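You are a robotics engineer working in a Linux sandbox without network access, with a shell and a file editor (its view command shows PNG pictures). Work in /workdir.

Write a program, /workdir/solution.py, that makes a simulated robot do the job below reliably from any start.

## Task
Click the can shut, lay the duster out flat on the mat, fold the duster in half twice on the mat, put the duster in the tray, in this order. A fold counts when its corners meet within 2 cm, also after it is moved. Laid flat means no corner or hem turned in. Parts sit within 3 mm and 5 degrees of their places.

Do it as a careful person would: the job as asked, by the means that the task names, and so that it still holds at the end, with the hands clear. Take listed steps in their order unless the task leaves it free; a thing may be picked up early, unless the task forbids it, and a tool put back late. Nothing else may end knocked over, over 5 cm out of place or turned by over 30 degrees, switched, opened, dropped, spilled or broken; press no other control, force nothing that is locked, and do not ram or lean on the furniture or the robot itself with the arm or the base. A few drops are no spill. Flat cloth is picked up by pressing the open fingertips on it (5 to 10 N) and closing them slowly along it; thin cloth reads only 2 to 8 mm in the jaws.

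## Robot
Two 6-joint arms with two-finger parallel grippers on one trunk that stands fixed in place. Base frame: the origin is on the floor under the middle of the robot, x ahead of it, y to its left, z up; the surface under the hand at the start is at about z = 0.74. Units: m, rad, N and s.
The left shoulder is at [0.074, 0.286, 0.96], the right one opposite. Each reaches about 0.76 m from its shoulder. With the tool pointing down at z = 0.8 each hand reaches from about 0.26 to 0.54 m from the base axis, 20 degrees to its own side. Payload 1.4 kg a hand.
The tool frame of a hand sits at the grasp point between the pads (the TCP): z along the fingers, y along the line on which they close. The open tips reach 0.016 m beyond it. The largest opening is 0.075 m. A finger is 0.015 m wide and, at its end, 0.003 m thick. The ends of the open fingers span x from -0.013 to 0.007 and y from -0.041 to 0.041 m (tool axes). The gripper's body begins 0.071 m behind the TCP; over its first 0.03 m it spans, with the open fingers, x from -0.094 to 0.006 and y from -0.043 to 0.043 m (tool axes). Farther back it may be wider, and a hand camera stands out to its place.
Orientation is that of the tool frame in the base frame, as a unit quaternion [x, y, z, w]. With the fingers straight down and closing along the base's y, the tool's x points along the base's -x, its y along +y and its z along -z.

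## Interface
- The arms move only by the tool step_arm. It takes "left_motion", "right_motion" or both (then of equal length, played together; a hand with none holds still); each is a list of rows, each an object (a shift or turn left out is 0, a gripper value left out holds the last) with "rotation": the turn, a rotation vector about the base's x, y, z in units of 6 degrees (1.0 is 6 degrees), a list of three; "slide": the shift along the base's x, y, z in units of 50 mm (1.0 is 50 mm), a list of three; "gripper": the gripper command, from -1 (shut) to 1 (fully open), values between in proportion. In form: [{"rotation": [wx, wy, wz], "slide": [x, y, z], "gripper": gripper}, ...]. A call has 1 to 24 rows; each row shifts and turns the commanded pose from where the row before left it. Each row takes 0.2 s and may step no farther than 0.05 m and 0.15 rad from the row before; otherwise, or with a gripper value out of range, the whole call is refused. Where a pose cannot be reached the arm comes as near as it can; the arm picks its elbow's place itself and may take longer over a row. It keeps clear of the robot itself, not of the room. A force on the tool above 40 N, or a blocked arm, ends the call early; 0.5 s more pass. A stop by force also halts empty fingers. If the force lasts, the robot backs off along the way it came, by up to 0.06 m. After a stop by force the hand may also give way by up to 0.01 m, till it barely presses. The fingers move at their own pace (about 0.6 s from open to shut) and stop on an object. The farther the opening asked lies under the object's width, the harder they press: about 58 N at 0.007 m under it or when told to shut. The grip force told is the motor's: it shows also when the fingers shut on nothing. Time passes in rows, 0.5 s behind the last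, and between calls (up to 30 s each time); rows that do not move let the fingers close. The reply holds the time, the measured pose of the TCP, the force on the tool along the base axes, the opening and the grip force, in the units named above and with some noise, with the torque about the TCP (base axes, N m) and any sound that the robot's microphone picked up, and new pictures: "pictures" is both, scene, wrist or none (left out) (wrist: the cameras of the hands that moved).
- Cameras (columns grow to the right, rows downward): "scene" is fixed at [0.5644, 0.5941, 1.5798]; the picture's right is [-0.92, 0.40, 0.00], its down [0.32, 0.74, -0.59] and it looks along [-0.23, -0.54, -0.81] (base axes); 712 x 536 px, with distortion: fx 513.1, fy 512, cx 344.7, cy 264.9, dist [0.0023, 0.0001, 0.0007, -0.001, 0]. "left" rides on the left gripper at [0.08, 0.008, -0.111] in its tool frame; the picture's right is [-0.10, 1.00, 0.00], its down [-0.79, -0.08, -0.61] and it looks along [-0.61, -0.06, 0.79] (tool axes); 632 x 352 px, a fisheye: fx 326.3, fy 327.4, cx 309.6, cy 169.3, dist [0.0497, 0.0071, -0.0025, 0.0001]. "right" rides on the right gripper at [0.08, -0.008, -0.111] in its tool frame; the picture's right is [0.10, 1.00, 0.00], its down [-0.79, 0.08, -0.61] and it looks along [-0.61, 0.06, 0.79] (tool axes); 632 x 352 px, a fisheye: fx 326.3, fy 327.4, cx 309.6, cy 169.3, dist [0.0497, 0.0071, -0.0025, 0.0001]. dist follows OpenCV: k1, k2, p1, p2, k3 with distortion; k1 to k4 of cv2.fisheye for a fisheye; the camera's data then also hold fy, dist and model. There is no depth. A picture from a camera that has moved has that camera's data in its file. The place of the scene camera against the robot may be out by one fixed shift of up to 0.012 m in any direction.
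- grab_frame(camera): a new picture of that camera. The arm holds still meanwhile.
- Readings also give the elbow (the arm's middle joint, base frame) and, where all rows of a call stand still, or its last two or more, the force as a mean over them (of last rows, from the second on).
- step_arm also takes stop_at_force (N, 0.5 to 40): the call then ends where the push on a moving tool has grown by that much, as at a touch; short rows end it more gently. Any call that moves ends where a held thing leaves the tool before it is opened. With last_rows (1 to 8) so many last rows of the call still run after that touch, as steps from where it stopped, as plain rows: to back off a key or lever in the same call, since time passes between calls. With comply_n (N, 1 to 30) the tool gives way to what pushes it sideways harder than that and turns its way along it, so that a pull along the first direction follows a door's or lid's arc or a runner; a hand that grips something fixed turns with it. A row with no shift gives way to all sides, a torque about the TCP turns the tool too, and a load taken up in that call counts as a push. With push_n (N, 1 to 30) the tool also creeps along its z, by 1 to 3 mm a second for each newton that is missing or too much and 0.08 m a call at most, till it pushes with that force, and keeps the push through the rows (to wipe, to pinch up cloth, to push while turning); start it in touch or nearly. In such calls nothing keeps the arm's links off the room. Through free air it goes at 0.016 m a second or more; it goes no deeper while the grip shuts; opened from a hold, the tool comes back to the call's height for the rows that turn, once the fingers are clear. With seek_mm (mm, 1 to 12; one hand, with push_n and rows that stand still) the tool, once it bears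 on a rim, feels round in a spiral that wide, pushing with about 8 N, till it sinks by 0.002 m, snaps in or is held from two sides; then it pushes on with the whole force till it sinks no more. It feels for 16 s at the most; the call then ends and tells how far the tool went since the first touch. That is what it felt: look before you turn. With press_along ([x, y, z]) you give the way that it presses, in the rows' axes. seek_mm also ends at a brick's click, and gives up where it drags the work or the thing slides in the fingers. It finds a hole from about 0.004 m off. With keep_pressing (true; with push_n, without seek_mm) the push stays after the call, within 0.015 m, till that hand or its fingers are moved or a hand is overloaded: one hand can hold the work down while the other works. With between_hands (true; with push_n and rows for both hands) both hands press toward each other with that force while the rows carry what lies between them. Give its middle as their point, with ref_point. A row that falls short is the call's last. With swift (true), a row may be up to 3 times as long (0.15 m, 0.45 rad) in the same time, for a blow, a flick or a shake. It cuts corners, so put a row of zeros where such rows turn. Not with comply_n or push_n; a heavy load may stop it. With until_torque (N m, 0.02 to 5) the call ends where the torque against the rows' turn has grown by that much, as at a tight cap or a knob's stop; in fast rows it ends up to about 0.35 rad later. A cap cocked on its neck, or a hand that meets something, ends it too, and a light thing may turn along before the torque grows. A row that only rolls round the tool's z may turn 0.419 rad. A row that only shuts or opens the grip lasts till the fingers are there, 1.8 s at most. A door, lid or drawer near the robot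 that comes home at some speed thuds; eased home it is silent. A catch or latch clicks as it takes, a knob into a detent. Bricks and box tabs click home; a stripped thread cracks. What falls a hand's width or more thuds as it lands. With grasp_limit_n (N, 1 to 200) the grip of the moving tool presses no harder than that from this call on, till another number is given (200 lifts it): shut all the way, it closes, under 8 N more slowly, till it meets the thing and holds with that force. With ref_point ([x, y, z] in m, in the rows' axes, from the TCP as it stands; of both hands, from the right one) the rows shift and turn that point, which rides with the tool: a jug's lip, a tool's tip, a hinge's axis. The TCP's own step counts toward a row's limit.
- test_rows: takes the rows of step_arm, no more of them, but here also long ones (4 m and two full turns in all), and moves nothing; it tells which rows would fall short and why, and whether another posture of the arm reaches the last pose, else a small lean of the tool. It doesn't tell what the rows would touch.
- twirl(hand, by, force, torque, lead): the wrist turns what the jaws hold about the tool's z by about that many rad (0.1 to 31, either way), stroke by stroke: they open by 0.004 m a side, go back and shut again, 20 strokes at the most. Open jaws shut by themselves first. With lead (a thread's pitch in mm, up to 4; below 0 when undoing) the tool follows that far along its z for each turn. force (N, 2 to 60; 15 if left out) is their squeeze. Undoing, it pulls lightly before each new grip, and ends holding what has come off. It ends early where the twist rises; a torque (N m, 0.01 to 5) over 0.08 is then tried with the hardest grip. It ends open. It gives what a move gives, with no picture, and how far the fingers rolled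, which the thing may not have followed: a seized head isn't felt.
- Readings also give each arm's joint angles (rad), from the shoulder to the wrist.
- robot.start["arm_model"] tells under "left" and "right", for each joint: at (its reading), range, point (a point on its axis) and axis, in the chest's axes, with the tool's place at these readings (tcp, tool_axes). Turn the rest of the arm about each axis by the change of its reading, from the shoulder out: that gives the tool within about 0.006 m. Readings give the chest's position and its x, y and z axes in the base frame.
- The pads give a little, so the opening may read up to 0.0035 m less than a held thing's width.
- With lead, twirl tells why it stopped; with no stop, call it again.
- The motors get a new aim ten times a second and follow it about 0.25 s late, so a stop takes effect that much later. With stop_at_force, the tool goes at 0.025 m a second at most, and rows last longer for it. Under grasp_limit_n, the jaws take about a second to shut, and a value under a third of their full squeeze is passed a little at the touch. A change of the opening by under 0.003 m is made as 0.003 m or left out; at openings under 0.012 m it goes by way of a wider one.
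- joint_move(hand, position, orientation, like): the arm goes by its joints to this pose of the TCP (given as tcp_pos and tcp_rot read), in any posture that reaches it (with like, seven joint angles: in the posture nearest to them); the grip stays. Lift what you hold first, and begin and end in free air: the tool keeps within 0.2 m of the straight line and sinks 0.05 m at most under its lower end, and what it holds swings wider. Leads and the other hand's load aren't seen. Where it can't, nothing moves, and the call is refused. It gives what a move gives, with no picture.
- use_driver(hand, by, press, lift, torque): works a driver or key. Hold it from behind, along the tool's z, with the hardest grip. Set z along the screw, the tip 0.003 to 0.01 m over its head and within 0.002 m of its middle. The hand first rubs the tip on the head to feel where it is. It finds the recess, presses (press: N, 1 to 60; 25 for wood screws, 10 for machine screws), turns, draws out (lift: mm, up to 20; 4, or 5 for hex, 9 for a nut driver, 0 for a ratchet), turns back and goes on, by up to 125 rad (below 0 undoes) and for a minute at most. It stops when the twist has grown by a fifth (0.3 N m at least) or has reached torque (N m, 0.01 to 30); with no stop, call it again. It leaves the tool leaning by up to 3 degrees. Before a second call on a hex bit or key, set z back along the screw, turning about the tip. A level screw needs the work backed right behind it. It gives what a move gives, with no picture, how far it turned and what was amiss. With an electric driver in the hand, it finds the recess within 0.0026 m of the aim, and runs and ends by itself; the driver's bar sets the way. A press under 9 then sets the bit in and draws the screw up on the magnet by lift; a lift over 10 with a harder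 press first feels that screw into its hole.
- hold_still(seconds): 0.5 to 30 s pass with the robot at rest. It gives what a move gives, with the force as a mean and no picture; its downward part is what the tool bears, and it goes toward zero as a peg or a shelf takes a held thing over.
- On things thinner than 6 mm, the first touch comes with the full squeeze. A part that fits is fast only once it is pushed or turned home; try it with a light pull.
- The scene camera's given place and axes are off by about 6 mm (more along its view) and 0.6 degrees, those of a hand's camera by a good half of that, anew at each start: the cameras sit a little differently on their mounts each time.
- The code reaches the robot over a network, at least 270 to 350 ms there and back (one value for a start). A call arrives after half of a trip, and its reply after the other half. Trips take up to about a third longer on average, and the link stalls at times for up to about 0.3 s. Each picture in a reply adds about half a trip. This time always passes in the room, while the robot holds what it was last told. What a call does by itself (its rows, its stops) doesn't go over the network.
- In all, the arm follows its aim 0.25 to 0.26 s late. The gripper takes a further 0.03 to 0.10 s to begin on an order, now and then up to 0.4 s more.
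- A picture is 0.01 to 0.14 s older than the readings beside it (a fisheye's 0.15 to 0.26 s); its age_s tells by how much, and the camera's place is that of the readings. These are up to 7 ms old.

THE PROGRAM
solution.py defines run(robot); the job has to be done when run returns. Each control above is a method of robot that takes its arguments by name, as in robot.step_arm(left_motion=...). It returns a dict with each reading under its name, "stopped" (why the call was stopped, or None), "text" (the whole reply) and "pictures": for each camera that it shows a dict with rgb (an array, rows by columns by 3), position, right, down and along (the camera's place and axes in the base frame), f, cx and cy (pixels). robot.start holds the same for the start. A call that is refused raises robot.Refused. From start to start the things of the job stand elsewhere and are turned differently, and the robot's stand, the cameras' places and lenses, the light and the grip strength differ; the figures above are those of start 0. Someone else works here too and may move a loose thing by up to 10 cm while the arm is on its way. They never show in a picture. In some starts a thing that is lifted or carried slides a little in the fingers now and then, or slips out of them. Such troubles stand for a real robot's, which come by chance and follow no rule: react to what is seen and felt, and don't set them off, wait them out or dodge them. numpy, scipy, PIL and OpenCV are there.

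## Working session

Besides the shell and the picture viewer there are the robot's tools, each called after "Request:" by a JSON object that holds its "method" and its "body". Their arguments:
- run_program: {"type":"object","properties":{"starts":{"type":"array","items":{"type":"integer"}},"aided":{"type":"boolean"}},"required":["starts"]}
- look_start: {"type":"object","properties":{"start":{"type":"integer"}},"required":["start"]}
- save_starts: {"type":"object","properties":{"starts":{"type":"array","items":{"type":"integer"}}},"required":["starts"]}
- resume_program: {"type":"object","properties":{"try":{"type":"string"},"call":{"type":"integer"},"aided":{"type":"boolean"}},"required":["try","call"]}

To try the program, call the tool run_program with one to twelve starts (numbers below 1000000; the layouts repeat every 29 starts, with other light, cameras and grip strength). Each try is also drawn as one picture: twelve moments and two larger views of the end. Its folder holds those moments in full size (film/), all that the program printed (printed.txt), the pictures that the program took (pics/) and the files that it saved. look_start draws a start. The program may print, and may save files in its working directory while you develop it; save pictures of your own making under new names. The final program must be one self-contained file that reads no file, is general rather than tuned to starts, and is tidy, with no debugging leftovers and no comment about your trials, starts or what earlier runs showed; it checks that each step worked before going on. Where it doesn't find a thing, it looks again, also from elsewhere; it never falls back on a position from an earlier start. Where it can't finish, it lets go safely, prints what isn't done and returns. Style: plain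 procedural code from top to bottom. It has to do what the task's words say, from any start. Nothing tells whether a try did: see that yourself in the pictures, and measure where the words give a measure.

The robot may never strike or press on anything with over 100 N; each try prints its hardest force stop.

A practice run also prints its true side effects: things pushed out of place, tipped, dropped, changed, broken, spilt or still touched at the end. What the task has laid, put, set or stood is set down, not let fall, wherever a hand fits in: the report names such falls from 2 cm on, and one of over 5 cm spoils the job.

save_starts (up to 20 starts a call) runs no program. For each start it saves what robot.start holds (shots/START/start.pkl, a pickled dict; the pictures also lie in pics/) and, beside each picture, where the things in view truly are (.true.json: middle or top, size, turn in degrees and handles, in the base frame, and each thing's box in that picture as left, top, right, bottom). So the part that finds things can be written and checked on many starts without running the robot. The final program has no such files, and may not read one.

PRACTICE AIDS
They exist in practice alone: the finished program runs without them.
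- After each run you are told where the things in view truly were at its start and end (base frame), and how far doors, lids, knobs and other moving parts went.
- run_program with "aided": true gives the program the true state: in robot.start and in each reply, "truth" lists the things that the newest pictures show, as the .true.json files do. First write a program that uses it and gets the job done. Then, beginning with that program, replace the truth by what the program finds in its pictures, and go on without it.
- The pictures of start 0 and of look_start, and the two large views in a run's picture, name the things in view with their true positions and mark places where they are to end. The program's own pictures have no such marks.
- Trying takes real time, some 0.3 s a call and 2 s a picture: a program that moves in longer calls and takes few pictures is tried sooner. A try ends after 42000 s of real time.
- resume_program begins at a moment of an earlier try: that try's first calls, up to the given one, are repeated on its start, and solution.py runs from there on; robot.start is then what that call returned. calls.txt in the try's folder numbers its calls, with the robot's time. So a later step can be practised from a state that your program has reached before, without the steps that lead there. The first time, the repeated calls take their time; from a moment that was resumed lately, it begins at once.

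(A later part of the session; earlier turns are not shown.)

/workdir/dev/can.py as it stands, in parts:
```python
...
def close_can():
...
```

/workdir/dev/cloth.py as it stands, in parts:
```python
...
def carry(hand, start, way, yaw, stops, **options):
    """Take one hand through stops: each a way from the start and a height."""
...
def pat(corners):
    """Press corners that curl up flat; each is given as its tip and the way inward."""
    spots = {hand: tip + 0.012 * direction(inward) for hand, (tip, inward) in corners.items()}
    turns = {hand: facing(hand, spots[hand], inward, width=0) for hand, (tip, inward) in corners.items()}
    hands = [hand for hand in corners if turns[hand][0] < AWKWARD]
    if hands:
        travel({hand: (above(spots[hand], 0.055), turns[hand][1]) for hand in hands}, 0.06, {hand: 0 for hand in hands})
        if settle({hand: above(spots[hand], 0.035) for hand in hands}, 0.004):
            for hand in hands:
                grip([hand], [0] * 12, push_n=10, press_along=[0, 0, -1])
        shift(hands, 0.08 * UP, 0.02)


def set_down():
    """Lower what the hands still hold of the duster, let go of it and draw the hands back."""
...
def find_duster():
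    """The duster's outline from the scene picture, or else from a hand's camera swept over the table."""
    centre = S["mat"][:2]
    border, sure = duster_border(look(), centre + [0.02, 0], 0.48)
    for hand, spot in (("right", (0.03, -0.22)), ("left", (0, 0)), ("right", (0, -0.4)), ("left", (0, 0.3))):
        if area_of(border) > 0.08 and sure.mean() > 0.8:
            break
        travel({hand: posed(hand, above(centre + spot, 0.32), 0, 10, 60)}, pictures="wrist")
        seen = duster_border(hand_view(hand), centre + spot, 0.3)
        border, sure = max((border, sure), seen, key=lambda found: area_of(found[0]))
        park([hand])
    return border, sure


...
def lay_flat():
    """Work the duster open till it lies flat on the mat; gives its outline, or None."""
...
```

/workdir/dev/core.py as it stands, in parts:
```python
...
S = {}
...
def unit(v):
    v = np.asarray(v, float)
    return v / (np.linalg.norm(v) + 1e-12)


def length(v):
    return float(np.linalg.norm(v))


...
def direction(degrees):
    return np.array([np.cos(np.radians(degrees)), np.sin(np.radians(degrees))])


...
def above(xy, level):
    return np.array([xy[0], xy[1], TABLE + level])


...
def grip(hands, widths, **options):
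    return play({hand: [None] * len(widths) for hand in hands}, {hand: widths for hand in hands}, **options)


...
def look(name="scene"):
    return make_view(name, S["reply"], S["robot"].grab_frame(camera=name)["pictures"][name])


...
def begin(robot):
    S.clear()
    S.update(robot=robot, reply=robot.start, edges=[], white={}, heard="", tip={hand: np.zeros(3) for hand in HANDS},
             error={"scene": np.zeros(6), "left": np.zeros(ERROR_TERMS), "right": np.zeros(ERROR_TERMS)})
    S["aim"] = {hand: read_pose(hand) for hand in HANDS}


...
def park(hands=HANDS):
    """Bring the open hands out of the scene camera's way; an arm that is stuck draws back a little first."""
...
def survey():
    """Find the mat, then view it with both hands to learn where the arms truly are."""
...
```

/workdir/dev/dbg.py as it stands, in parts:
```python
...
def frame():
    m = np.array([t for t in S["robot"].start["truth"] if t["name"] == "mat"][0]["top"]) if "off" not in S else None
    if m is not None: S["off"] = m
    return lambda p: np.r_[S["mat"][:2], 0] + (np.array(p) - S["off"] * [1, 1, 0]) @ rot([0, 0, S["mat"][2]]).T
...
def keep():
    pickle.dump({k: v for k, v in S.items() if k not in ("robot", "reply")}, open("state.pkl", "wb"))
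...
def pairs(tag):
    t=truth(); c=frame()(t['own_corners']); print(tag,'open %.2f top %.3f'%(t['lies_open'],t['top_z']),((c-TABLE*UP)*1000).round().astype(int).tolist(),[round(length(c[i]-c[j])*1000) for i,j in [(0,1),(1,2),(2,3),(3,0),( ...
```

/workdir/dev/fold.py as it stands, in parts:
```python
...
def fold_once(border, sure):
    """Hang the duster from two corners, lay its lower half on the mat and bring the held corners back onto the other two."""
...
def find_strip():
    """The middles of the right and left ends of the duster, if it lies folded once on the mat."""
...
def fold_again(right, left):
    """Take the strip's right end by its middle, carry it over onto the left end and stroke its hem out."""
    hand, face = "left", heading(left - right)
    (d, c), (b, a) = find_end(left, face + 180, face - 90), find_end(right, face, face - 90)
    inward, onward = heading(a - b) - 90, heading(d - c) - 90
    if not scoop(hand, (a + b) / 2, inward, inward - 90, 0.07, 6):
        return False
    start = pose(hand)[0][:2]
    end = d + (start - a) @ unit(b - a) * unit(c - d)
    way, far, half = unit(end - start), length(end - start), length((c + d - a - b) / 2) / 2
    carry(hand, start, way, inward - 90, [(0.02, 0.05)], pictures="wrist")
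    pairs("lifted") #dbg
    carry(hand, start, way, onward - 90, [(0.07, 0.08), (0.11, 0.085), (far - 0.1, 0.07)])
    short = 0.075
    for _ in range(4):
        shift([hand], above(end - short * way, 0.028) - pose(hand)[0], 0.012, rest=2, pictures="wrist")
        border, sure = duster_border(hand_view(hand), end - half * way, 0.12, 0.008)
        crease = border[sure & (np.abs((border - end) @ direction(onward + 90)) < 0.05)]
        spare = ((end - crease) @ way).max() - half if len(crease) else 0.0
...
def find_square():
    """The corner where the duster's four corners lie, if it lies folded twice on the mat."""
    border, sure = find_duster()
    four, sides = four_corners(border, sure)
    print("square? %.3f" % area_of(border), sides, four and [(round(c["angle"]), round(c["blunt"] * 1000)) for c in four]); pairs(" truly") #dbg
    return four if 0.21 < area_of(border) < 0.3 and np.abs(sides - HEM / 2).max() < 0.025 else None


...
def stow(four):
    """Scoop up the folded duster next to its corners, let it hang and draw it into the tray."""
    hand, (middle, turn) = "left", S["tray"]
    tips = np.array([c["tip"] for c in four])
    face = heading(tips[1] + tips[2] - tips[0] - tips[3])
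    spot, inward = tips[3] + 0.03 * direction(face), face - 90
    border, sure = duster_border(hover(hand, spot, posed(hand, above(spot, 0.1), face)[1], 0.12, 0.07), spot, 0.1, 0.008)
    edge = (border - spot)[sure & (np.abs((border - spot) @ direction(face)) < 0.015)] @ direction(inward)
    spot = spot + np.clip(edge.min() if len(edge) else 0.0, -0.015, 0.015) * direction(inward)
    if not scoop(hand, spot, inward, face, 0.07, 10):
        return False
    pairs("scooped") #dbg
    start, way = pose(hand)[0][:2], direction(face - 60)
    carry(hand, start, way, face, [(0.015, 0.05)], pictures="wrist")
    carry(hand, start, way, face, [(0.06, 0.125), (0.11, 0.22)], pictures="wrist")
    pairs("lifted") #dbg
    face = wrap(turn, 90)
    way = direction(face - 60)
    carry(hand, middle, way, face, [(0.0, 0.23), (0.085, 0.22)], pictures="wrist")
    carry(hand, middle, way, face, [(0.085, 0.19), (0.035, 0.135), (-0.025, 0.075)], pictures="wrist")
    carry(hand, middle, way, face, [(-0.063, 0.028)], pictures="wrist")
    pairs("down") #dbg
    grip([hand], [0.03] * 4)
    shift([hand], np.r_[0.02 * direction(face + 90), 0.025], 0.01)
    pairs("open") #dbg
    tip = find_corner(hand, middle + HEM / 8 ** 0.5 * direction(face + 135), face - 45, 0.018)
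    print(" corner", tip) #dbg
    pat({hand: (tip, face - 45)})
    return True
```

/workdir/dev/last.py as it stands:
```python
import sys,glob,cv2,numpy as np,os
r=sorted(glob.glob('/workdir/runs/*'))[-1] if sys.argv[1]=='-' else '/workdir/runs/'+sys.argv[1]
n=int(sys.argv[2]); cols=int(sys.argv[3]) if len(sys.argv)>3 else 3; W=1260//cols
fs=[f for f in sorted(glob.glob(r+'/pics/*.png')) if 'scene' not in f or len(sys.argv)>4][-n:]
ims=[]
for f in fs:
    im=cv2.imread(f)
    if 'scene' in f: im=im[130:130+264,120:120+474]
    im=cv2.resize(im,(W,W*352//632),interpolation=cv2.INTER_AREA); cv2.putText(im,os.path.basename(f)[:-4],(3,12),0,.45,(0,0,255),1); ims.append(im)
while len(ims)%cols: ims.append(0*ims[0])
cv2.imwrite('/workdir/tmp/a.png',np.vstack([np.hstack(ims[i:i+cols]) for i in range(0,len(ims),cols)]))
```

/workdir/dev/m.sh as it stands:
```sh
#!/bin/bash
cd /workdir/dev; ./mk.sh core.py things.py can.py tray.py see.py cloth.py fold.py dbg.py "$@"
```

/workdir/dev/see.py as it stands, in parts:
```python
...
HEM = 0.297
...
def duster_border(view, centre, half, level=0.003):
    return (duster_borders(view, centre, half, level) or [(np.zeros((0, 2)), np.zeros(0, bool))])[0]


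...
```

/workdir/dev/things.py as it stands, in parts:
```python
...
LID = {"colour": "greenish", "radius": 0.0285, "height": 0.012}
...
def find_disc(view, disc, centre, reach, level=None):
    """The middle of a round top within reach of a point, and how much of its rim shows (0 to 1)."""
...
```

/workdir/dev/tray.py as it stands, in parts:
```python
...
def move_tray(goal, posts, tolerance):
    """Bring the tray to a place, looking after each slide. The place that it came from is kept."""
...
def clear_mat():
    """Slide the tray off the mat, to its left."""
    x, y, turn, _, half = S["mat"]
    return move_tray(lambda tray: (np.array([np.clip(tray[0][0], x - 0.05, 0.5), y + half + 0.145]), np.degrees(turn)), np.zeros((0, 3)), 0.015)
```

Request:
{"method": "resume_program", "body": {"try": "064_start19", "call": 246, "aided": true}}

```text
start 19: the program ran to its end; ended at 577 s after 30 calls; force stops 0; side effects: none; picture: runs/067_start19/film.png
truly, at the start (base frame, m): wax can middle [0.321, -0.241, 0.759], turned -106.0 degrees; wax can lid middle [0.329, -0.331, 0.746], turned -148.0 degrees; duster middle [0.474, -0.296, 0.761], its own corners [[0.412, -0.23, 0.741], [0.376, -0.315, 0.75], [0.533, -0.272, 0.742], [0.533, -0.213, 0.755]], 24% lying open; mat top [0.41, 0.005, 0.74], turned -90.0 degrees; tray top [0.494, 0.267, 0.744], turned -84.0 degrees; crayon middle [0.321, -0.461, 0.748], turned -20.0 degrees; tray middle [0.494, 0.267, 0.755], turned -84.0 degrees
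truly, at the end (base frame, m): wax can middle [0.321, -0.241, 0.759], turned -106.0 degrees; wax can lid middle [0.328, -0.33, 0.746], turned -147.0 degrees; duster middle [0.509, 0.344, 0.749], its own corners [[0.427, 0.395, 0.753], [0.431, 0.402, 0.757], [0.431, 0.397, 0.757], [0.441, 0.387, 0.745]], 26% lying open; mat top [0.41, 0.005, 0.74], turned -90.0 degrees; tray top [0.5, 0.321, 0.744], turned -90.0 degrees; crayon middle [0.321, -0.461, 0.748], turned -20.0 degrees; tray middle [0.5, 0.321, 0.755], turned -90.0 degrees; blue shorts middle [0.425, -0.725, 0.766], its own corners (two of the hem, then the upper outer ends) [[0.453, -0.648, 0.741], [0.461, -0.825, 0.741], [0.42, -0.714, 0.761], [0.45, -0.705, 0.768]], the middle of its top edge [0.465, -0.654, 0.765], 21% lying open
square? 0.254 [0.156 0.155 0.141 0.15 ] [(87, 4), (95, 4), (90, 3), (91, 4)]
 truly open 0.27 top 0.762 [[337, 153, 8], [339, 170, 14], [330, 156, 12], [348, 143, 1]] [18, 17, 25, 16, 9, 31]
 scoop 31.7 z -0.2 o 4.1
scooped open 0.24 top 0.770 [[353, 140, 10], [353, 149, 24], [352, 150, 30], [350, 139, 1]] [17, 6, 31, 10, 22, 25]
lifted open 0.12 top 0.969 [[396, 43, 207], [389, 45, 223], [386, 44, 227], [400, 50, 193]] [18, 5, 37, 16, 22, 32]
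down open 0.24 top 0.804 [[453, 380, 43], [448, 380, 59], [447, 378, 64], [453, 385, 27]] [17, 5, 38, 17, 22, 33]
open open 0.26 top 0.764 [[422, 395, 13], [426, 402, 17], [426, 397, 17], [436, 387, 5]] [9, 5, 19, 18, 6, 22]
 corner [0.414 0.395]
end open 0.26 top 0.764 [[422, 396, 13], [426, 403, 17], [426, 398, 17], [436, 388, 5]] [9, 5, 19, 18, 6, 22]
```

```bash
cd /workdir/dev; tail -22 ../runs/067_start19/log.txt | cut -c1-150; python3 last.py - 8 4
```

```text
526 travel<scoop l [365 143  61] d[ -4  -1 -11] y-6 p2 r-9.4 f[0 0 0] o69.9  
527 lower<scoop l [368 140  48] d[ -7  -2 -14] y-6 p2 r-9.6 f[ 0 -1  2] o69.9  
528 settle<lower l [361 142  30] d[ -7  -5 -12] y-6 p2 r-9.6 f[0 1 1] o69.9  
530 settle<lower l [361 138  31] d[ -7  -5 -11] y-6 p2 r-9.5 f[0 0 1] o69.9  
531 lower<scoop l [363 137  17] d[-10  -3 -13] y-6 p3 r-9.7 f[1 0 1] o69.9  
533 settle<lower l [361 138  13] d[ -9  -3 -13] y-6 p3 r-9.7 f[0 1 1] o69.9  
534 scoop<stow l [361 138   2] d[-9 -3 -8] y-6 p3 r-9.7 f[0 1 6] o69.9  
537 scoop<stow l [361 137   1] d[-9 -1 -8] y-6 p3 r-9.9 f[ 1  0 10] o46.2  
538 scoop<stow l [362 140  -1] d[-10  -2  -8] y-6 p3 r-9.6 f[0 1 6] o21.1  
540 scoop<stow l [369 133   0] d[-18   4  -8] y-6 p4 r-11.3 f[1 0 7] o4.1  
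541 shut<scoop l [369 133   0] d[-18   4  -8] y-6 p4 r-11.3 f[0 2 6] o4.1  
543 carry<stow l [378 120  43] d[-2 -1  2] y-6 p2 r-1.0 f[-3  1  1] o4.1  
547 carry<stow l [415  37 200] d[ 0 -4 22] y-6 p14 r0.7 f[ 1  0 -1] o4.1  
553 carry<stow l [533 248 236] d[ 6 -2  7] y-1 p25 r-0.1 f[-5  1 -2] o4.1  
557 carry<stow l [489 343  85] d[-6 -1 -3] y0 p3 r0.5 f[ 0 -2  2] o4.1  
560 carry<stow l [471 376  28] d[-6 -1 -3] y-0 p2 r0.6 f[-1  0  1] o4.1  
562 stow<run l [472 376  28] d[-8 -2 -3] y-0 p3 r0.7 f[ 0 -1  2] o30.0  
564 stow<run l [464 394  37] d[ 0  1 13] y-0 p1 r0.5 f[-2 -1  0] o30.0  
566 travel<hover l [406 382 107] d[ 0 -2 13] y-0 p0 r0.1 f[3 1 0] o74.5  
570 travel<pat l [427 390  70] d[ -4  -3 -15] y-45 p2 r1.1 f[0 0 1] o0.0  
572 pat<stow l [422 389 130] d[ 5  1 20] y-45 p0 r-0.6 f[ 0  0 -1] o0.0  
576 travel<park l [222 409 221] d[-2  1  9] y19 p2 r0.2 f[2 0 1] o75.1 r [ 219 -412  226] d[1 2 4] y-20 p-1 r0.1 f[-1 -2 -2] o75.1  
```

View /workdir/tmp/a.png

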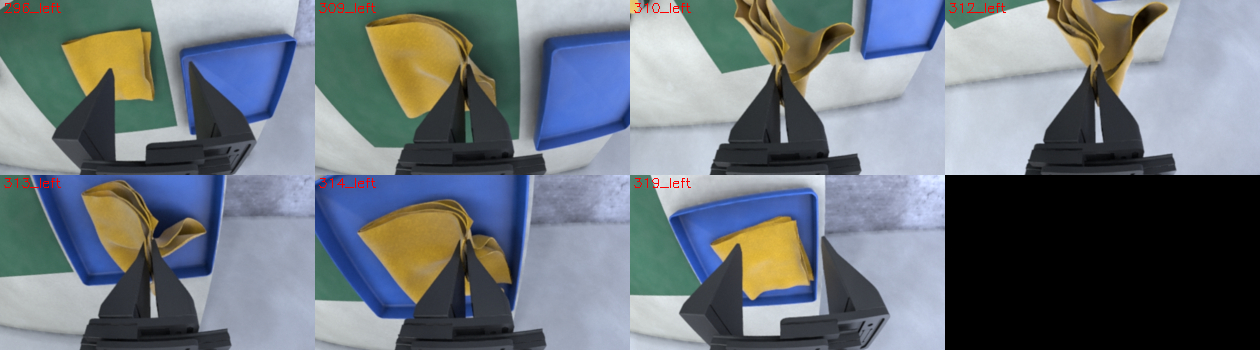

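```bash
cd /workdir/dev; python3 - <<'P'
s=open('cloth.py').read()
s=s.replace('''(above(spots[hand], 0.055), turns''','''(above(spots[hand], 0.05), turns''').replace("above(spots[hand], 0.035) for hand in hands}, 0.004)","above(spots[hand], 0.042) for hand in hands}, 0.004)")
s=s.replace("grip([hand], [0] * 12, push_n=10","grip([hand], [0] * 14, push_n=10")
s=s.replace('''    border, sure = duster_border(look(), centre + [0.02, 0], 0.48)
''','''    view = look()
    can, score = find_disc(view, LID, S["can"], 0.15, 0.045)
    S["can"] = can if score > 0.35 else S["can"]
    border, sure = duster_border(view, centre + [0.02, 0], 0.48)
''')
open('cloth.py','w').write(s)
s=open('fold.py').read()
s=s.replace("    way, far, half = unit(end - start), length(end - start), length((c + d - a - b) / 2) / 2\n","    way, far, half = unit(end - start), length(end - start), HEM / 2\n")
s=s.replace('''    carry(hand, middle, way, face, [(0.0, 0.23), (0.085, 0.22)], pictures="wrist")''','''    middle = middle - 0.012 * direction(face + 90)
    carry(hand, middle, way, face, [(0.0, 0.23), (0.085, 0.22)], pictures="wrist")''')
open('fold.py','w').write(s)
s=open('core.py').read()
s=s.replace('heard="", tip=','heard="", bite={}, tip=')
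open('core.py','w').write(s)
P
cat > e31.py <<'P'
def mark(tag):
    print('== %s t=%.0f'%(tag,S['reply']['time'])); keep()
def run(robot):
    begin(robot); survey(); frame()
    ok=close_can(); mark('can %s'%ok)
    if not ok: return
    park(); clear_mat(); mark('tray')
    flat=lay_flat(); mark('flat %s'%bool(flat))
    if flat and fold_once(*flat):
        set_down(); mark('once'); ends=find_strip()
        if ends and fold_again(*ends):
            set_down(); mark('twice'); c=find_square()
            if c and stow(c):
                set_down(); mark('stowed'); pairs('stowed')
                if 'tray_home' in S: print(move_tray(lambda t:S['tray_home'],np.zeros((0,3)),0.015))
    set_down(); pairs('end'); keep()
P
./m.sh e31.py
```

```text
dups ['play']
```

Request:
{"method": "run_program", "body": {"starts": [0,3,5,8,13,17], "aided": true}}

```text
start 0: the program ran to its end; ended at 1277 s after 587 calls; force stops 0; side effects: none; picture: runs/068_start0/film.png
truly, at the start (base frame, m): wax can middle [0.321, -0.156, 0.759], turned -100.0 degrees; wax can lid middle [0.328, -0.326, 0.746], turned 99.0 degrees; duster middle [0.478, -0.141, 0.76], its own corners [[0.409, -0.117, 0.741], [0.409, -0.22, 0.752], [0.515, -0.112, 0.741], [0.473, -0.033, 0.742]], 24% lying open; mat top [0.41, 0.055, 0.74], turned -90.0 degrees; tray top [0.426, 0.296, 0.744], turned -91.0 degrees; crayon middle [0.321, -0.411, 0.748], turned -20.0 degrees; tray middle [0.426, 0.296, 0.755], turned -91.0 degrees
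truly, at the end (base frame, m): wax can middle [0.319, -0.166, 0.759], turned -100.0 degrees; wax can lid middle [0.319, -0.166, 0.777], turned 120.0 degrees; duster middle [0.352, -0.074, 0.759], its own corners [[0.289, 0.042, 0.741], [0.327, -0.13, 0.785], [0.363, -0.026, 0.741], [0.328, -0.108, 0.78]], 19% lying open; mat top [0.41, 0.055, 0.74], turned -90.0 degrees; tray top [0.427, 0.375, 0.744], turned -91.0 degrees; crayon middle [0.321, -0.411, 0.748], turned -20.0 degrees; tray middle [0.427, 0.375, 0.755], turned -91.0 degrees; blue shorts middle [0.425, -0.675, 0.766], its own corners (two of the hem, then the upper outer ends) [[0.453, -0.598, 0.741], [0.461, -0.775, 0.741], [0.42, -0.664, 0.761], [0.45, -0.655, 0.768]], the middle of its top edge [0.465, -0.604, 0.765], 21% lying open
z 3.8 o 3.3
hang2 open 0.12 top 1.048 [13, 28, 28, 15, 30, 4]
 next []
wedge open 0.37 top 0.808 [17, 25, 25, 20, 31, 3]
flat? 0.378 [0.284 0.    0.303 0.193] [(43, 0), (43, 0), (145, 0), (90, 3)] -0.009
 truly open 0.42 top 0.793 [17, 29, 29, 20, 32, 3]
 pinch right yaw -5 lean 15 z -1.4 o 0.7
 pinch right yaw -4 lean 12 z -1.3 o 1.9
hang open 0.11 top 1.147 [25, 27, 27, 26, 8, 3]
 tail (array([0.376, 0.087]), 17, (0.04, 0.04), 0.209)
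hang open 0.14 top 1.154 [24, 25, 26, 25, 2, 3]
 tail None
flat? 0.213 [0. 0. 0. 0.] None 0.036
 truly open 0.24 top 0.791 [12, 13, 17, 15, 5, 5]
 crept 0 0.0015
hang open 0.12 top 1.001 [10, 12, 6, 21, 20, 11]
 tail (array([0.362, 0.071]), 126, (0.06, 0.04), 0.191)
hang open 0.09 top 1.214 [7, 18, 10, 18, 23, 11]
 tail (array([0.321, 0.081]), 56, (0.025, 0.025), 0.2)
hang open 0.10 top 1.205 [7, 18, 10, 18, 23, 11]
 tail (array([0.384, 0.124]), 31, (0.08, 0.06), 0.251)
hang open 0.10 top 1.209 [7, 17, 11, 17, 23, 11]
 tail (array([0.342, 0.129]), 19, (0.06, 0.06), 0.248)
flat? 0.277 [0.279 0.107 0.244 0.   ] [(85, 7), (120, 3), (50, 0), (50, 0)] 0.033
 truly open 0.29 top 0.797 [9, 19, 12, 17, 28, 9]
 crept 0 0.0037
hang open 0.13 top 1.015 [16, 17, 21, 17, 31, 6]
 tail (array([0.446, 0.1  ]), 52, (0.04, 0.06), 0.244)
hang open 0.11 top 1.231 [15, 18, 22, 12, 32, 4]
 tail (array([0.423, 0.077]), 64, (0.025, 0.04), 0.214)
hang open 0.09 top 1.235 [15, 18, 22, 10, 32, 6]
 tail (array([0.455, 0.019]), 59, (0.04, 0.025), 0.184)
hang open 0.09 top 1.235 [15, 19, 23, 11, 32, 4]
 tail (array([0.428, 0.076]), 55, (0.04, 0.06), 0.216)
flat? 0.246 [0.176 0.105 0.223 0.133] [(91, 7), (78, 10), (44, 0), (79, 1)] 0.048
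 truly open 0.24 top 0.789 [13, 13, 15, 11, 26, 2]
 pinch right yaw 41 lean -0 z 3.6 o 3.0
hang open 0.10 top 1.190 [20, 21, 19, 17, 14, 3]
 tail (array([0.401, 0.014]), 46, (0.04, 0.025), 0.145)
hang open 0.10 top 1.194 [19, 20, 19, 17, 13, 3]
 tail (array([0.365, 0.025]), 52, (0.04, 0.04), 0.147)
hang open 0.10 top 1.195 [20, 20, 19, 18, 14, 2]
 tail None
flat? 0.178 [0.13  0.103 0.138 0.158] [(81, 3), (127, 0), (68, 3), (91, 1)] 0.092
 truly open 0.15 top 0.812 [13, 5, 5, 13, 16, 1]
 pinch right yaw 36 lean -0 z 5.0 o 2.2
hang open 0.10 top 1.177 [22, 24, 24, 22, 14, 1]
 tail (array([0.348, 0.074]), 55, (0.08, 0.08), 0.192)
hang open 0.10 top 1.184 [22, 24, 24, 22, 13, 1]
 tail None
== flat False t=1275
end open 0.19 top 0.807 [[288, 41, 1], [325, -131, 45], [361, -27, 1], [326, -109, 40]] [182, 119, 97, 160, 100, 23]

start 3: the program ran to its end; ended at 1225 s after 553 calls; force stops 0; side effects: none; picture: runs/068_start3/film.png
truly, at the start (base frame, m): wax can middle [0.362, -0.187, 0.759], turned 17.0 degrees; wax can lid middle [0.356, -0.28, 0.746], turned -136.0 degrees; duster middle [0.559, -0.236, 0.758], its own corners [[0.5, -0.213, 0.741], [0.478, -0.297, 0.766], [0.6, -0.203, 0.744], [0.575, -0.129, 0.743]], 25% lying open; mat top [0.46, 0.005, 0.74], turned -90.0 degrees; tray top [0.404, 0.27, 0.744], turned -84.0 degrees; crayon middle [0.371, -0.461, 0.748], turned -20.0 degrees; tray middle [0.404, 0.27, 0.755], turned -84.0 degrees
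truly, at the end (base frame, m): wax can middle [0.36, -0.208, 0.759], turned 59.0 degrees; wax can lid middle [0.36, -0.208, 0.777], turned -78.0 degrees; duster middle [0.418, 0.13, 0.754], its own corners [[0.326, 0.266, 0.751], [0.342, 0.122, 0.742], [0.471, -0.026, 0.751], [0.364, 0.171, 0.755]], 38% lying open; mat top [0.46, 0.005, 0.74], turned -90.0 degrees; tray top [0.413, 0.321, 0.744], turned -90.0 degrees; crayon middle [0.371, -0.461, 0.748], turned -20.0 degrees; tray middle [0.413, 0.321, 0.755], turned -90.0 degrees
 0), (40, 0), (86, 6)] 0.082
 truly open 0.34 top 0.781 [25, 13, 16, 22, 38, 4]
 crept 5 0.0009
hang open 0.11 top 1.197 [23, 18, 21, 22, 35, 3]
 tail (array([0.461, 0.17 ]), 54, (0.08, 0.12), 0.352)
hang open 0.12 top 1.185 [24, 17, 21, 22, 35, 4]
 tail (array([0.435, 0.179]), 52, (0.08, 0.16), 0.352)
hang open 0.11 top 1.185 [23, 16, 19, 22, 35, 3]
 tail (array([ 0.363, -0.02 ]), 135, (0.04, 0.06), 0.151)
hang open 0.12 top 1.186 [24, 17, 19, 21, 35, 3]
 tail (array([0.468, 0.155]), 62, (0.12, 0.06), 0.338)
 pinch left yaw -116 lean -0 z 0.2 o 3.1
hang2 open 0.24 top 1.035 [24, 18, 23, 25, 32, 5]
 next []
wedge open 0.43 top 0.806 [25, 13, 18, 25, 32, 5]
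flat? 0.425 [0. 0. 0. 0.] None 0.008
 truly open 0.46 top 0.790 [27, 13, 18, 27, 34, 5]
 pinch right yaw -6 lean -0 z -1.0 o 2.0
hang open 0.17 top 1.170 [13, 13, 23, 22, 1, 35]
 tail (array([0.437, 0.188]), 78, (0.06, 0.12), 0.36)
 pinch left yaw -107 lean -0 z -0.5 o 2.0
hang2 open 0.20 top 1.038 [16, 25, 27, 27, 9, 29]
 next [(array([0.352, 0.   ]), (0.16, 0.16), 0.245)]
wedge open 0.55 top 0.812 [18, 29, 25, 25, 11, 35]
 pinch left yaw 9 lean -0 z -0.1 o 0.0
 pinch left yaw 9 lean -0 z 0.2 o 0.0
 pinch left yaw 11 lean -0 z 0.3 o 0.0
flat? 0.543 [0.283 0.256 0.36  0.   ] [(85, 4), (58, 0), (80, 6), (80, 6)] 0.023
 truly open 0.57 top 0.774 [17, 28, 25, 25, 12, 35]
 pinch right yaw 10 lean -0 z -0.4 o 1.9
hang open 0.11 top 1.177 [20, 22, 24, 13, 35, 16]
 tail (array([0.398, 0.165]), 11, (0.025, 0.08), 0.333)
hang open 0.12 top 1.187 [19, 22, 23, 14, 35, 9]
 tail (array([0.377, 0.165]), 30, (0.025, 0.08), 0.327)
hang open 0.11 top 1.191 [19, 22, 23, 14, 35, 10]
 tail (array([0.485, 0.11 ]), 39, (0.025, 0.08), 0.299)
hang open 0.12 top 1.197 [18, 22, 22, 15, 35, 8]
 tail (array([0.404, 0.155]), 51, (0.025, 0.06), 0.32)
flat? 0.348 [0. 0. 0. 0.] None 0.010
 truly open 0.38 top 0.783 [24, 12, 13, 21, 34, 7]
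 pinch left yaw -103 lean -0 z -1.7 o 2.4
hang open 0.12 top 1.198 [22, 17, 19, 20, 34, 5]
 tail (array([ 0.492, -0.   ]), 41, (0.04, 0.025), 0.281)
hang open 0.11 top 1.197 [22, 16, 17, 20, 33, 2]
 tail (array([ 0.417, -0.056]), 352, (0.06, 0.025), 0.313)
hang open 0.12 top 1.208 [22, 19, 19, 20, 34, 6]
 tail (array([0.489, 0.037]), 84, (0.04, 0.025), 0.254)
hang open 0.14 top 1.200 [22, 19, 17, 21, 34, 4]
 tail (array([ 0.476, -0.018]), 38, (0.04, 0.025), 0.293)
== flat False t=1223
end open 0.38 top 0.783 [[324, 268, 11], [340, 124, 2], [469, -24, 11], [362, 173, 15]] [145, 197, 224, 102, 326, 55]

start 5: the program ran to its end; ended at 1094 s after 489 calls; force stops 0; side effects: none; picture: runs/068_start5/film.png
truly, at the start (base frame, m): wax can middle [0.385, -0.018, 0.759], turned 49.0 degrees; wax can lid middle [0.328, -0.136, 0.746], turned 102.0 degrees; duster middle [0.566, -0.032, 0.761], its own corners [[0.52, 0.029, 0.741], [0.477, -0.042, 0.762], [0.624, -0.02, 0.742], [0.635, 0.037, 0.754]], 22% lying open; mat top [0.46, 0.205, 0.74], turned -90.0 degrees; tray top [0.529, 0.399, 0.744], turned -69.0 degrees; crayon middle [0.371, -0.261, 0.748], turned -20.0 degrees; tray middle [0.529, 0.399, 0.755], turned -69.0 degrees
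truly, at the end (base frame, m): wax can middle [0.387, -0.022, 0.759], turned 47.0 degrees; wax can lid middle [0.387, -0.022, 0.777], turned 113.0 degrees; duster middle [0.441, 0.197, 0.744], its own corners [[0.524, 0.066, 0.741], [0.567, 0.333, 0.741], [0.308, 0.34, 0.749], [0.31, 0.07, 0.741]], 87% lying open; mat top [0.46, 0.205, 0.74], turned -90.0 degrees; tray top [0.503, 0.522, 0.744], turned -91.0 degrees; crayon middle [0.371, -0.261, 0.748], turned -20.0 degrees; blue shorts middle [0.475, -0.525, 0.766], its own corners (two of the hem, then the upper outer ends) [[0.503, -0.448, 0.741], [0.511, -0.625, 0.741], [0.47, -0.514, 0.761], [0.5, -0.505, 0.768]], the middle of its top edge [0.515, -0.454, 0.765], 21% lying open; tray middle [0.503, 0.522, 0.755], turned -91.0 degrees
 [21, 26, 14, 29, 28, 36]
 pinch left yaw 30 lean -0 z 3.0 o 1.9
hang3 open 0.13 top 1.127 [21, 25, 23, 24, 32, 33]
flat? 0.900 [0.269 0.283 0.291 0.279] [(67, 12), (90, 3), (93, 2), (63, 0)] -0.018
 truly open 0.93 top 0.759 [27, 27, 29, 29, 41, 39]
 pinch right yaw 66 lean -0 z 1.5 o 1.6
 pinch left yaw -53 lean -0 z 2.0 o 1.9
hang3 open 0.11 top 1.119 [24, 26, 28, 25, 36, 37]
flat? 0.816 [0.267 0.293 0.286 0.263] [(80, 8), (91, 2), (97, 6), (16, 0)] -0.018
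 truly open 0.80 top 0.770 [24, 29, 29, 25, 38, 38]
 pinch right yaw 31 lean -0 z 0.4 o 1.6
 pinch left yaw -28 lean -0 z 0.7 o 2.7
hang3 open 0.12 top 1.116 [25, 26, 28, 24, 36, 37]
flat? 0.850 [0.268 0.292 0.293 0.257] [(87, 5), (90, 3), (88, 4), (48, 0)] -0.024
 truly open 0.85 top 0.768 [26, 29, 29, 26, 40, 38]
 pinch right yaw 34 lean -0 z -0.6 o 1.6
 pinch left yaw -29 lean -0 z 0.8 o 1.9
hang3 open 0.13 top 1.125 [26, 26, 27, 23, 35, 37]
flat? 0.830 [0.261 0.289 0.292 0.262] [(74, 5), (89, 3), (86, 4), (49, 0)] -0.023
 truly open 0.82 top 0.767 [26, 28, 29, 27, 40, 38]
 pinch left yaw 34 lean -0 z 0.5 o 3.0
hang open 0.18 top 1.184 [23, 21, 16, 19, 6, 35]
 tail (array([0.415, 0.055]), 83, (0.08, 0.12), 0.326)
 pinch right yaw -268 lean 27 z 0.3 o 2.4
hang2 open 0.26 top 1.031 [27, 26, 24, 19, 5, 32]
 next []
wedge open 0.51 top 0.810 [24, 23, 23, 19, 5, 35]
flat? 0.494 [0.264 0.066 0.332 0.257] [(69, 7), (130, 0), (75, 1), (86, 9)] 0.012
 truly open 0.53 top 0.769 [26, 26, 23, 19, 5, 35]
 crept 6 0.0016
hang open 0.18 top 1.185 [15, 17, 24, 25, 3, 37]
 tail (array([0.43 , 0.288]), 91, (0.04, 0.2), 0.311)
 pinch left yaw -106 lean -0 z 1.8 o 2.2
hang2 open 0.19 top 1.041 [13, 20, 26, 26, 11, 33]
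 next [(array([0.368, 0.216]), (0.2, 0.2), 0.243)]
wedge open 0.55 top 0.815 [11, 25, 25, 25, 16, 35]
 pinch left yaw 9 lean -0 z 1.0 o 1.9
hang3 open 0.18 top 1.110 [27, 23, 24, 26, 35, 35]
flat? 0.835 [0. 0. 0. 0.] None -0.027
 truly open 0.86 top 0.763 [27, 23, 26, 28, 40, 33]
 pinch right yaw 34 lean -0 z -0.3 o 1.1
 pinch left yaw -38 lean -0 z -0.2 o 1.9
hang3 open 0.14 top 1.124 [26, 22, 24, 25, 35, 34]
flat? 0.875 [0.255 0.273 0.311 0.23 ] [(114, 2), (95, 4), (99, 4), (63, 1)] -0.012
 truly open 0.90 top 0.759 [29, 25, 26, 27, 41, 35]
 pinch right yaw 36 lean 2 z 0.8 o 2.2
 pinch left yaw -38 lean -0 z -0.2 o 1.9
hang3 open 0.13 top 1.109 [27, 22, 24, 25, 36, 34]
== flat False t=1091
end open 0.87 top 0.769 [[527, 65, 1], [570, 332, 1], [311, 339, 9], [313, 69, 1]] [270, 259, 270, 214, 349, 368]

start 8: the program ran to its end; ended at 958 s after 440 calls; force stops 0; side effects: none; picture: runs/068_start8/film.png
truly, at the start (base frame, m): wax can middle [0.249, -0.092, 0.759], turned 94.0 degrees; wax can lid middle [0.342, -0.175, 0.746], turned -155.0 degrees; duster middle [0.476, -0.07, 0.758], its own corners [[0.427, -0.064, 0.741], [0.396, -0.138, 0.756], [0.512, -0.035, 0.741], [0.474, 0.038, 0.743]], 24% lying open; mat top [0.41, 0.155, 0.74], turned -90.0 degrees; tray top [0.421, 0.405, 0.744], turned -70.0 degrees; crayon middle [0.321, -0.311, 0.748], turned -20.0 degrees; tray middle [0.421, 0.405, 0.755], turned -70.0 degrees
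truly, at the end (base frame, m): wax can middle [0.249, -0.095, 0.759], turned 95.0 degrees; wax can lid middle [0.249, -0.095, 0.777], turned -142.0 degrees; duster middle [0.397, 0.158, 0.745], its own corners [[0.246, 0.287, 0.751], [0.26, 0.024, 0.741], [0.498, 0.042, 0.741], [0.53, 0.307, 0.741]], 85% lying open; mat top [0.41, 0.155, 0.74], turned -90.0 degrees; tray top [0.422, 0.477, 0.744], turned -90.0 degrees; crayon middle [0.321, -0.311, 0.748], turned -20.0 degrees; tray middle [0.422, 0.477, 0.755], turned -90.0 degrees; blue shorts middle [0.425, -0.575, 0.766], its own corners (two of the hem, then the upper outer ends) [[0.453, -0.498, 0.741], [0.461, -0.675, 0.741], [0.42, -0.564, 0.761], [0.45, -0.555, 0.768]], the middle of its top edge [0.465, -0.504, 0.765], 21% lying open
truly open 0.92 top 0.760 [27, 28, 30, 29, 41, 39]
 pinch right yaw 40 lean -0 z -1.4 o 2.0
hang open 0.17 top 1.187 [23, 22, 17, 14, 8, 35]
 tail (array([0.354, 0.302]), 90, (0.08, 0.08), 0.317)
 pinch left yaw -105 lean -0 z -1.0 o 2.2
hang2 open 0.21 top 1.033 [26, 27, 19, 23, 5, 31]
 next [(array([0.328, 0.148]), (0.12, 0.04), 0.225)]
wedge open 0.43 top 0.822 [23, 24, 18, 22, 5, 31]
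 pinch left yaw -3 lean -0 z -0.1 o 2.2
hang3 open 0.15 top 1.114 [25, 23, 28, 24, 35, 35]
flat? 0.810 [0.261 0.235 0.274 0.285] [(82, 2), (120, 1), (91, 3), (73, 3)] -0.022
 truly open 0.83 top 0.782 [27, 20, 27, 29, 33, 39]
 pinch right yaw 44 lean -0 z -0.8 o 1.8
 pinch left yaw -29 lean -10 z 2.4 o 2.2
hang3 open 0.12 top 1.122 [25, 23, 29, 23, 35, 35]
flat? 0.848 [0.264 0.246 0.279 0.287] [(85, 2), (113, 3), (94, 1), (68, 2)] -0.027
 truly open 0.86 top 0.775 [27, 23, 28, 28, 36, 39]
 pinch right yaw 46 lean -0 z -0.9 o 1.8
 pinch left yaw -33 lean -7 z 0.5 o 2.0
hang3 open 0.14 top 1.129 [26, 23, 29, 24, 37, 35]
flat? 0.879 [0.272 0.263 0.29  0.276] [(86, 3), (74, 6), (93, 2), (96, 2)] -0.029
 truly open 0.90 top 0.762 [27, 27, 29, 29, 40, 39]
 pinch right yaw 49 lean -0 z -1.2 o 1.8
 pinch left yaw -42 lean -0 z -1.3 o 2.2
hang3 open 0.14 top 1.120 [25, 23, 29, 24, 37, 35]
flat? 0.867 [0.27  0.257 0.288 0.285] [(83, 3), (72, 7), (93, 2), (58, 0)] -0.019
 truly open 0.90 top 0.768 [27, 26, 29, 29, 39, 39]
 pinch right yaw 46 lean -0 z -1.3 o 2.0
hang open 0.17 top 1.187 [23, 22, 16, 17, 8, 35]
 tail (array([0.292, 0.314]), 68, (0.08, 0.12), 0.329)
hang open 0.17 top 1.196 [23, 22, 14, 15, 8, 34]
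 tail (array([0.274, 0.219]), 94, (0.04, 0.0), 0.249)
hang open 0.19 top 1.189 [23, 22, 16, 17, 1, 35]
 tail (array([0.36 , 0.284]), 90, (0.06, 0.12), 0.309)
 pinch left yaw -102 lean -0 z -0.8 o 0.0
 pinch left yaw -102 lean -0 z -1.0 o 1.5
hang2 open 0.21 top 1.031 [27, 28, 15, 27, 12, 36]
 next [(array([0.315, 0.126]), (0.16, 0.2), 0.23)]
wedge open 0.57 top 0.816 [23, 25, 14, 26, 12, 32]
 pinch left yaw 15 lean -0 z 0.1 o 2.2
hang3 open 0.14 top 1.114 [25, 23, 27, 23, 35, 34]
flat? 0.825 [0.264 0.249 0.279 0.29 ] [(62, 8), (113, 2), (89, 4), (53, 0)] -0.023
 truly open 0.83 top 0.767 [26, 21, 25, 29, 32, 39]
 pinch right yaw 48 lean -0 z -1.2 o 1.8
 pinch left yaw -22 lean -10 z 0.7 o 2.0
hang3 open 0.15 top 1.122 [24, 24, 28, 24, 35, 35]
== flat False t=956
end open 0.85 top 0.776 [[238, 287, 11], [251, 23, 1], [489, 40, 1], [522, 305, 1]] [264, 239, 267, 285, 352, 391]

start 13: the program ran to its end; ended at 820 s after 402 calls; force stops 0; side effects: none; picture: runs/068_start13/film.png
truly, at the start (base frame, m): wax can middle [0.354, -0.148, 0.759], turned -106.0 degrees; wax can lid middle [0.325, -0.293, 0.746], turned -52.0 degrees; duster middle [0.471, -0.238, 0.759], its own corners [[0.422, -0.215, 0.741], [0.381, -0.291, 0.749], [0.518, -0.222, 0.741], [0.518, -0.137, 0.743]], 24% lying open; mat top [0.41, 0.055, 0.74], turned -90.0 degrees; tray top [0.463, 0.308, 0.744], turned -73.0 degrees; crayon middle [0.321, -0.411, 0.748], turned -20.0 degrees; tray middle [0.463, 0.308, 0.755], turned -73.0 degrees
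truly, at the end (base frame, m): wax can middle [0.354, -0.147, 0.759], turned -106.0 degrees; wax can lid middle [0.354, -0.147, 0.777], turned -40.0 degrees; duster middle [0.493, 0.249, 0.755], its own corners [[0.436, 0.128, 0.745], [0.438, 0.142, 0.741], [0.395, 0.359, 0.747], [0.452, 0.321, 0.768]], 40% lying open; mat top [0.41, 0.055, 0.74], turned -90.0 degrees; tray top [0.465, 0.301, 0.744], turned -76.0 degrees; crayon middle [0.321, -0.411, 0.748], turned -20.0 degrees; tray middle [0.465, 0.301, 0.755], turned -76.0 degrees; blue shorts middle [0.425, -0.675, 0.766], its own corners (two of the hem, then the upper outer ends) [[0.453, -0.598, 0.741], [0.461, -0.775, 0.741], [0.42, -0.664, 0.761], [0.45, -0.655, 0.768]], the middle of its top edge [0.465, -0.604, 0.765], 21% lying open
 288]
down open 0.50 top 0.772 [[327, 197, 1], [337, 171, 16], [350, -79, 16], [350, -90, 14]] [32, 250, 11, 288, 277, 261]
655 over l p[0.332 0.185 0.745] aim[0.33  0.192 0.746] f[0.6, -3.4, -0.6] o0.0018 r p[ 0.351 -0.089  0.746] aim[ 0.357 -0.094  0.759] f[0.1, 2.5, -2.1] o0.0018 
over open 0.50 top 0.765 [[323, 198, 2], [331, 182, 6], [348, -89, 8], [346, -96, 8]] [18, 272, 7, 295, 288, 278]
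released open 0.50 top 0.763 [[323, 197, 1], [331, 183, 5], [349, -91, 11], [348, -94, 12]] [17, 275, 3, 292, 289, 278]
== once t=678
strip? 0.478 [0.291 0.141 0.302 0.138] [(89, 0), (79, 5), (97, 4), (93, 2)]
 truly open 0.51 top 0.757 [[322, 198, 1], [321, 179, 6], [351, -96, 7], [345, -96, 9]] [20, 277, 6, 295, 296, 276]
 end [array([0.323, 0.197]), array([0.469, 0.207])]
 end [array([ 0.485, -0.088]), array([ 0.339, -0.097])]
 scoop 24.6 z -0.7 o 5.4
lifted open 0.46 top 0.796 [[323, 193, 1], [322, 175, 6], [362, -76, 56], [377, -87, 15]] [19, 259, 45, 286, 277, 268]
 spare 15.7 short 77.1 z 30.2
coming open 0.27 top 0.809 [[322, 193, 1], [321, 175, 6], [349, 108, 69], [373, 82, 24]] [19, 96, 57, 124, 112, 108]
 spare 5.1 short 53.8 z 24.8
coming open 0.26 top 0.808 [[322, 193, 1], [320, 177, 6], [348, 137, 68], [374, 105, 21]] [17, 79, 63, 104, 91, 91]
 spare 2.3 short 46.9 z 29.6
coming open 0.25 top 0.811 [[322, 193, 1], [320, 177, 6], [348, 144, 71], [375, 111, 24]] [17, 78, 63, 99, 89, 87]
open open 0.26 top 0.772 [[322, 193, 1], [320, 178, 5], [333, 204, 16], [373, 121, 17]] [16, 31, 91, 89, 22, 78]
== twice t=734
square? 0.252 [0.155 0.149 0.151 0.142] [(85, 2), (92, 5), (94, 6), (89, 6)]
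 truly open 0.26 top 0.771 [[321, 193, 1], [320, 178, 6], [333, 206, 7], [372, 124, 18]] [16, 31, 91, 87, 19, 76]
 scoop 29.8 z 1.1 o 6.5
scooped open 0.23 top 0.772 [[328, 185, 1], [325, 171, 7], [343, 182, 29], [380, 149, 18]] [16, 30, 51, 65, 32, 60]
lifted open 0.21 top 0.974 [[328, 158, 1], [331, 150, 7], [395, 81, 234], [437, 55, 212]] [10, 246, 54, 259, 254, 250]
down open 0.36 top 0.802 [[398, 208, 5], [403, 220, 1], [427, 408, 62], [463, 380, 37]] [14, 199, 52, 186, 210, 174]
open open 0.40 top 0.780 [[398, 208, 5], [403, 220, 1], [416, 444, 8], [461, 394, 28]] [14, 224, 70, 197, 237, 185]
 corner [0.415 0.444]
== stowed t=795
stowed open 0.40 top 0.780 [[398, 209, 5], [403, 221, 1], [413, 445, 6], [460, 395, 28]] [14, 224, 72, 197, 236, 185]
True
end open 0.40 top 0.780 [[437, 131, 5], [439, 145, 1], [396, 362, 7], [453, 324, 28]] [15, 221, 72, 195, 235, 182]

start 17: the program ran to its end; ended at 1275 s after 605 calls; force stops 1, the hardest at 110 N; side effects: none; picture: runs/068_start17/film.png
truly, at the start (base frame, m): wax can middle [0.312, -0.273, 0.759], turned 80.0 degrees; wax can lid middle [0.384, -0.114, 0.746], turned -31.0 degrees; duster middle [0.521, -0.217, 0.758], its own corners [[0.472, -0.187, 0.741], [0.432, -0.268, 0.751], [0.586, -0.185, 0.741], [0.559, -0.109, 0.742]], 24% lying open; mat top [0.46, 0.105, 0.74], turned -90.0 degrees; tray top [0.554, 0.325, 0.744], turned -73.0 degrees; crayon middle [0.371, -0.361, 0.748], turned -20.0 degrees; tray middle [0.554, 0.325, 0.755], turned -73.0 degrees
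truly, at the end (base frame, m): wax can middle [0.312, -0.273, 0.759], turned 80.0 degrees; wax can lid middle [0.312, -0.273, 0.777], turned -55.0 degrees; duster middle [0.395, 0.097, 0.754], its own corners [[0.388, 0.115, 0.762], [0.414, 0.267, 0.741], [0.405, 0.074, 0.753], [0.349, -0.065, 0.744]], 45% lying open; mat top [0.46, 0.105, 0.74], turned -90.0 degrees; tray top [0.505, 0.413, 0.744], turned -90.0 degrees; crayon middle [0.371, -0.361, 0.748], turned -20.0 degrees; tray middle [0.505, 0.413, 0.755], turned -90.0 degrees; blue shorts middle [0.475, -0.625, 0.766], its own corners (two of the hem, then the upper outer ends) [[0.503, -0.548, 0.741], [0.511, -0.725, 0.741], [0.47, -0.614, 0.761], [0.5, -0.605, 0.768]], the middle of its top edge [0.515, -0.554, 0.765], 21% lying open
0. 0. 0.] None 0.002
 truly open 0.48 top 0.785 [25, 20, 26, 26, 5, 34]
 pinch right yaw -6 lean 20 z 0.5 o 2.7
hang open 0.13 top 1.185 [20, 13, 17, 20, 31, 8]
 tail (array([0.471, 0.231]), 78, (0.08, 0.025), 0.316)
hang open 0.11 top 1.184 [20, 13, 14, 20, 31, 5]
 tail (array([0.352, 0.238]), 84, (0.08, 0.06), 0.302)
 pinch left yaw -100 lean -0 z 0.8 o 2.7
hang2 open 0.16 top 1.052 [26, 12, 16, 26, 29, 4]
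 next []
wedge open 0.45 top 0.815 [24, 18, 21, 23, 34, 3]
flat? 0.488 [0.396 0.    0.396 0.   ] [(67, 5), (67, 5), (73, 6), (73, 6)] 0.041
 truly open 0.50 top 0.785 [26, 18, 21, 26, 35, 3]
 pinch left yaw -11 lean -0 z -0.2 o 0.0
 pinch left yaw -9 lean -0 z -0.5 o 0.0
 pinch left yaw -12 lean -0 z -0.5 o 0.0
 pinch right yaw 19 lean 35 z 1.0 o 1.6
hang open 0.18 top 1.164 [15, 20, 23, 27, 7, 38]
 tail (array([0.447, 0.274]), 62, (0.025, 0.12), 0.352)
hang open 0.16 top 1.180 [12, 18, 23, 26, 8, 38]
 tail (array([0.295, 0.196]), 75, (0.025, 0.08), 0.272)
hang open 0.16 top 1.182 [12, 16, 23, 26, 7, 37]
 tail (array([0.411, 0.234]), 125, (0.06, 0.08), 0.307)
hang open 0.16 top 1.184 [13, 17, 23, 26, 6, 38]
 tail (array([0.438, 0.245]), 123, (0.06, 0.08), 0.318)
flat? 0.523 [0.306 0.023 0.328 0.106] [(112, 2), (124, 0), (131, 0), (147, 0)] 0.002
 truly open 0.51 top 0.779 [13, 19, 13, 18, 6, 31]
 crept 4 0.0014
hang open 0.15 top 1.190 [12, 17, 22, 26, 7, 37]
 tail (array([0.49 , 0.215]), 99, (0.06, 0.0), 0.304)
hang open 0.17 top 1.195 [11, 15, 23, 26, 6, 36]
 tail (array([0.458, 0.209]), 107, (0.06, 0.04), 0.287)
hang open 0.16 top 1.190 [12, 15, 23, 26, 6, 37]
 tail (array([0.466, 0.234]), 89, (0.06, 0.08), 0.317)
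 pinch left yaw -116 lean -0 z -0.2 o 1.8
hang2 open 0.22 top 1.025 [19, 23, 26, 28, 5, 33]
 next []
wedge open 0.45 top 0.816 [18, 22, 25, 27, 5, 33]
flat? 0.443 [0.213 0.259 0.364 0.04 ] [(97, 2), (41, 0), (96, 5), (78, 8)] 0.035
 truly open 0.46 top 0.775 [18, 22, 26, 28, 5, 34]
 crept 5 0.0014
hang open 0.18 top 1.184 [13, 19, 23, 26, 8, 37]
 tail (array([0.528, 0.224]), 97, (0.08, 0.04), 0.335)
hang open 0.18 top 1.181 [14, 17, 23, 26, 5, 37]
 tail (array([0.417, 0.223]), 95, (0.06, 0.04), 0.297)
hang open 0.16 top 1.181 [12, 15, 23, 26, 6, 36]
 tail (array([0.457, 0.252]), 80, (0.08, 0.06), 0.33)
hang open 0.16 top 1.191 [13, 18, 22, 26, 8, 37]
 tail (array([0.417, 0.274]), 71, (0.025, 0.06), 0.34)
== flat False t=1272
end open 0.45 top 0.776 [[389, 113, 22], [414, 265, 1], [406, 72, 13], [351, -67, 4]] [156, 194, 150, 185, 45, 338]
```

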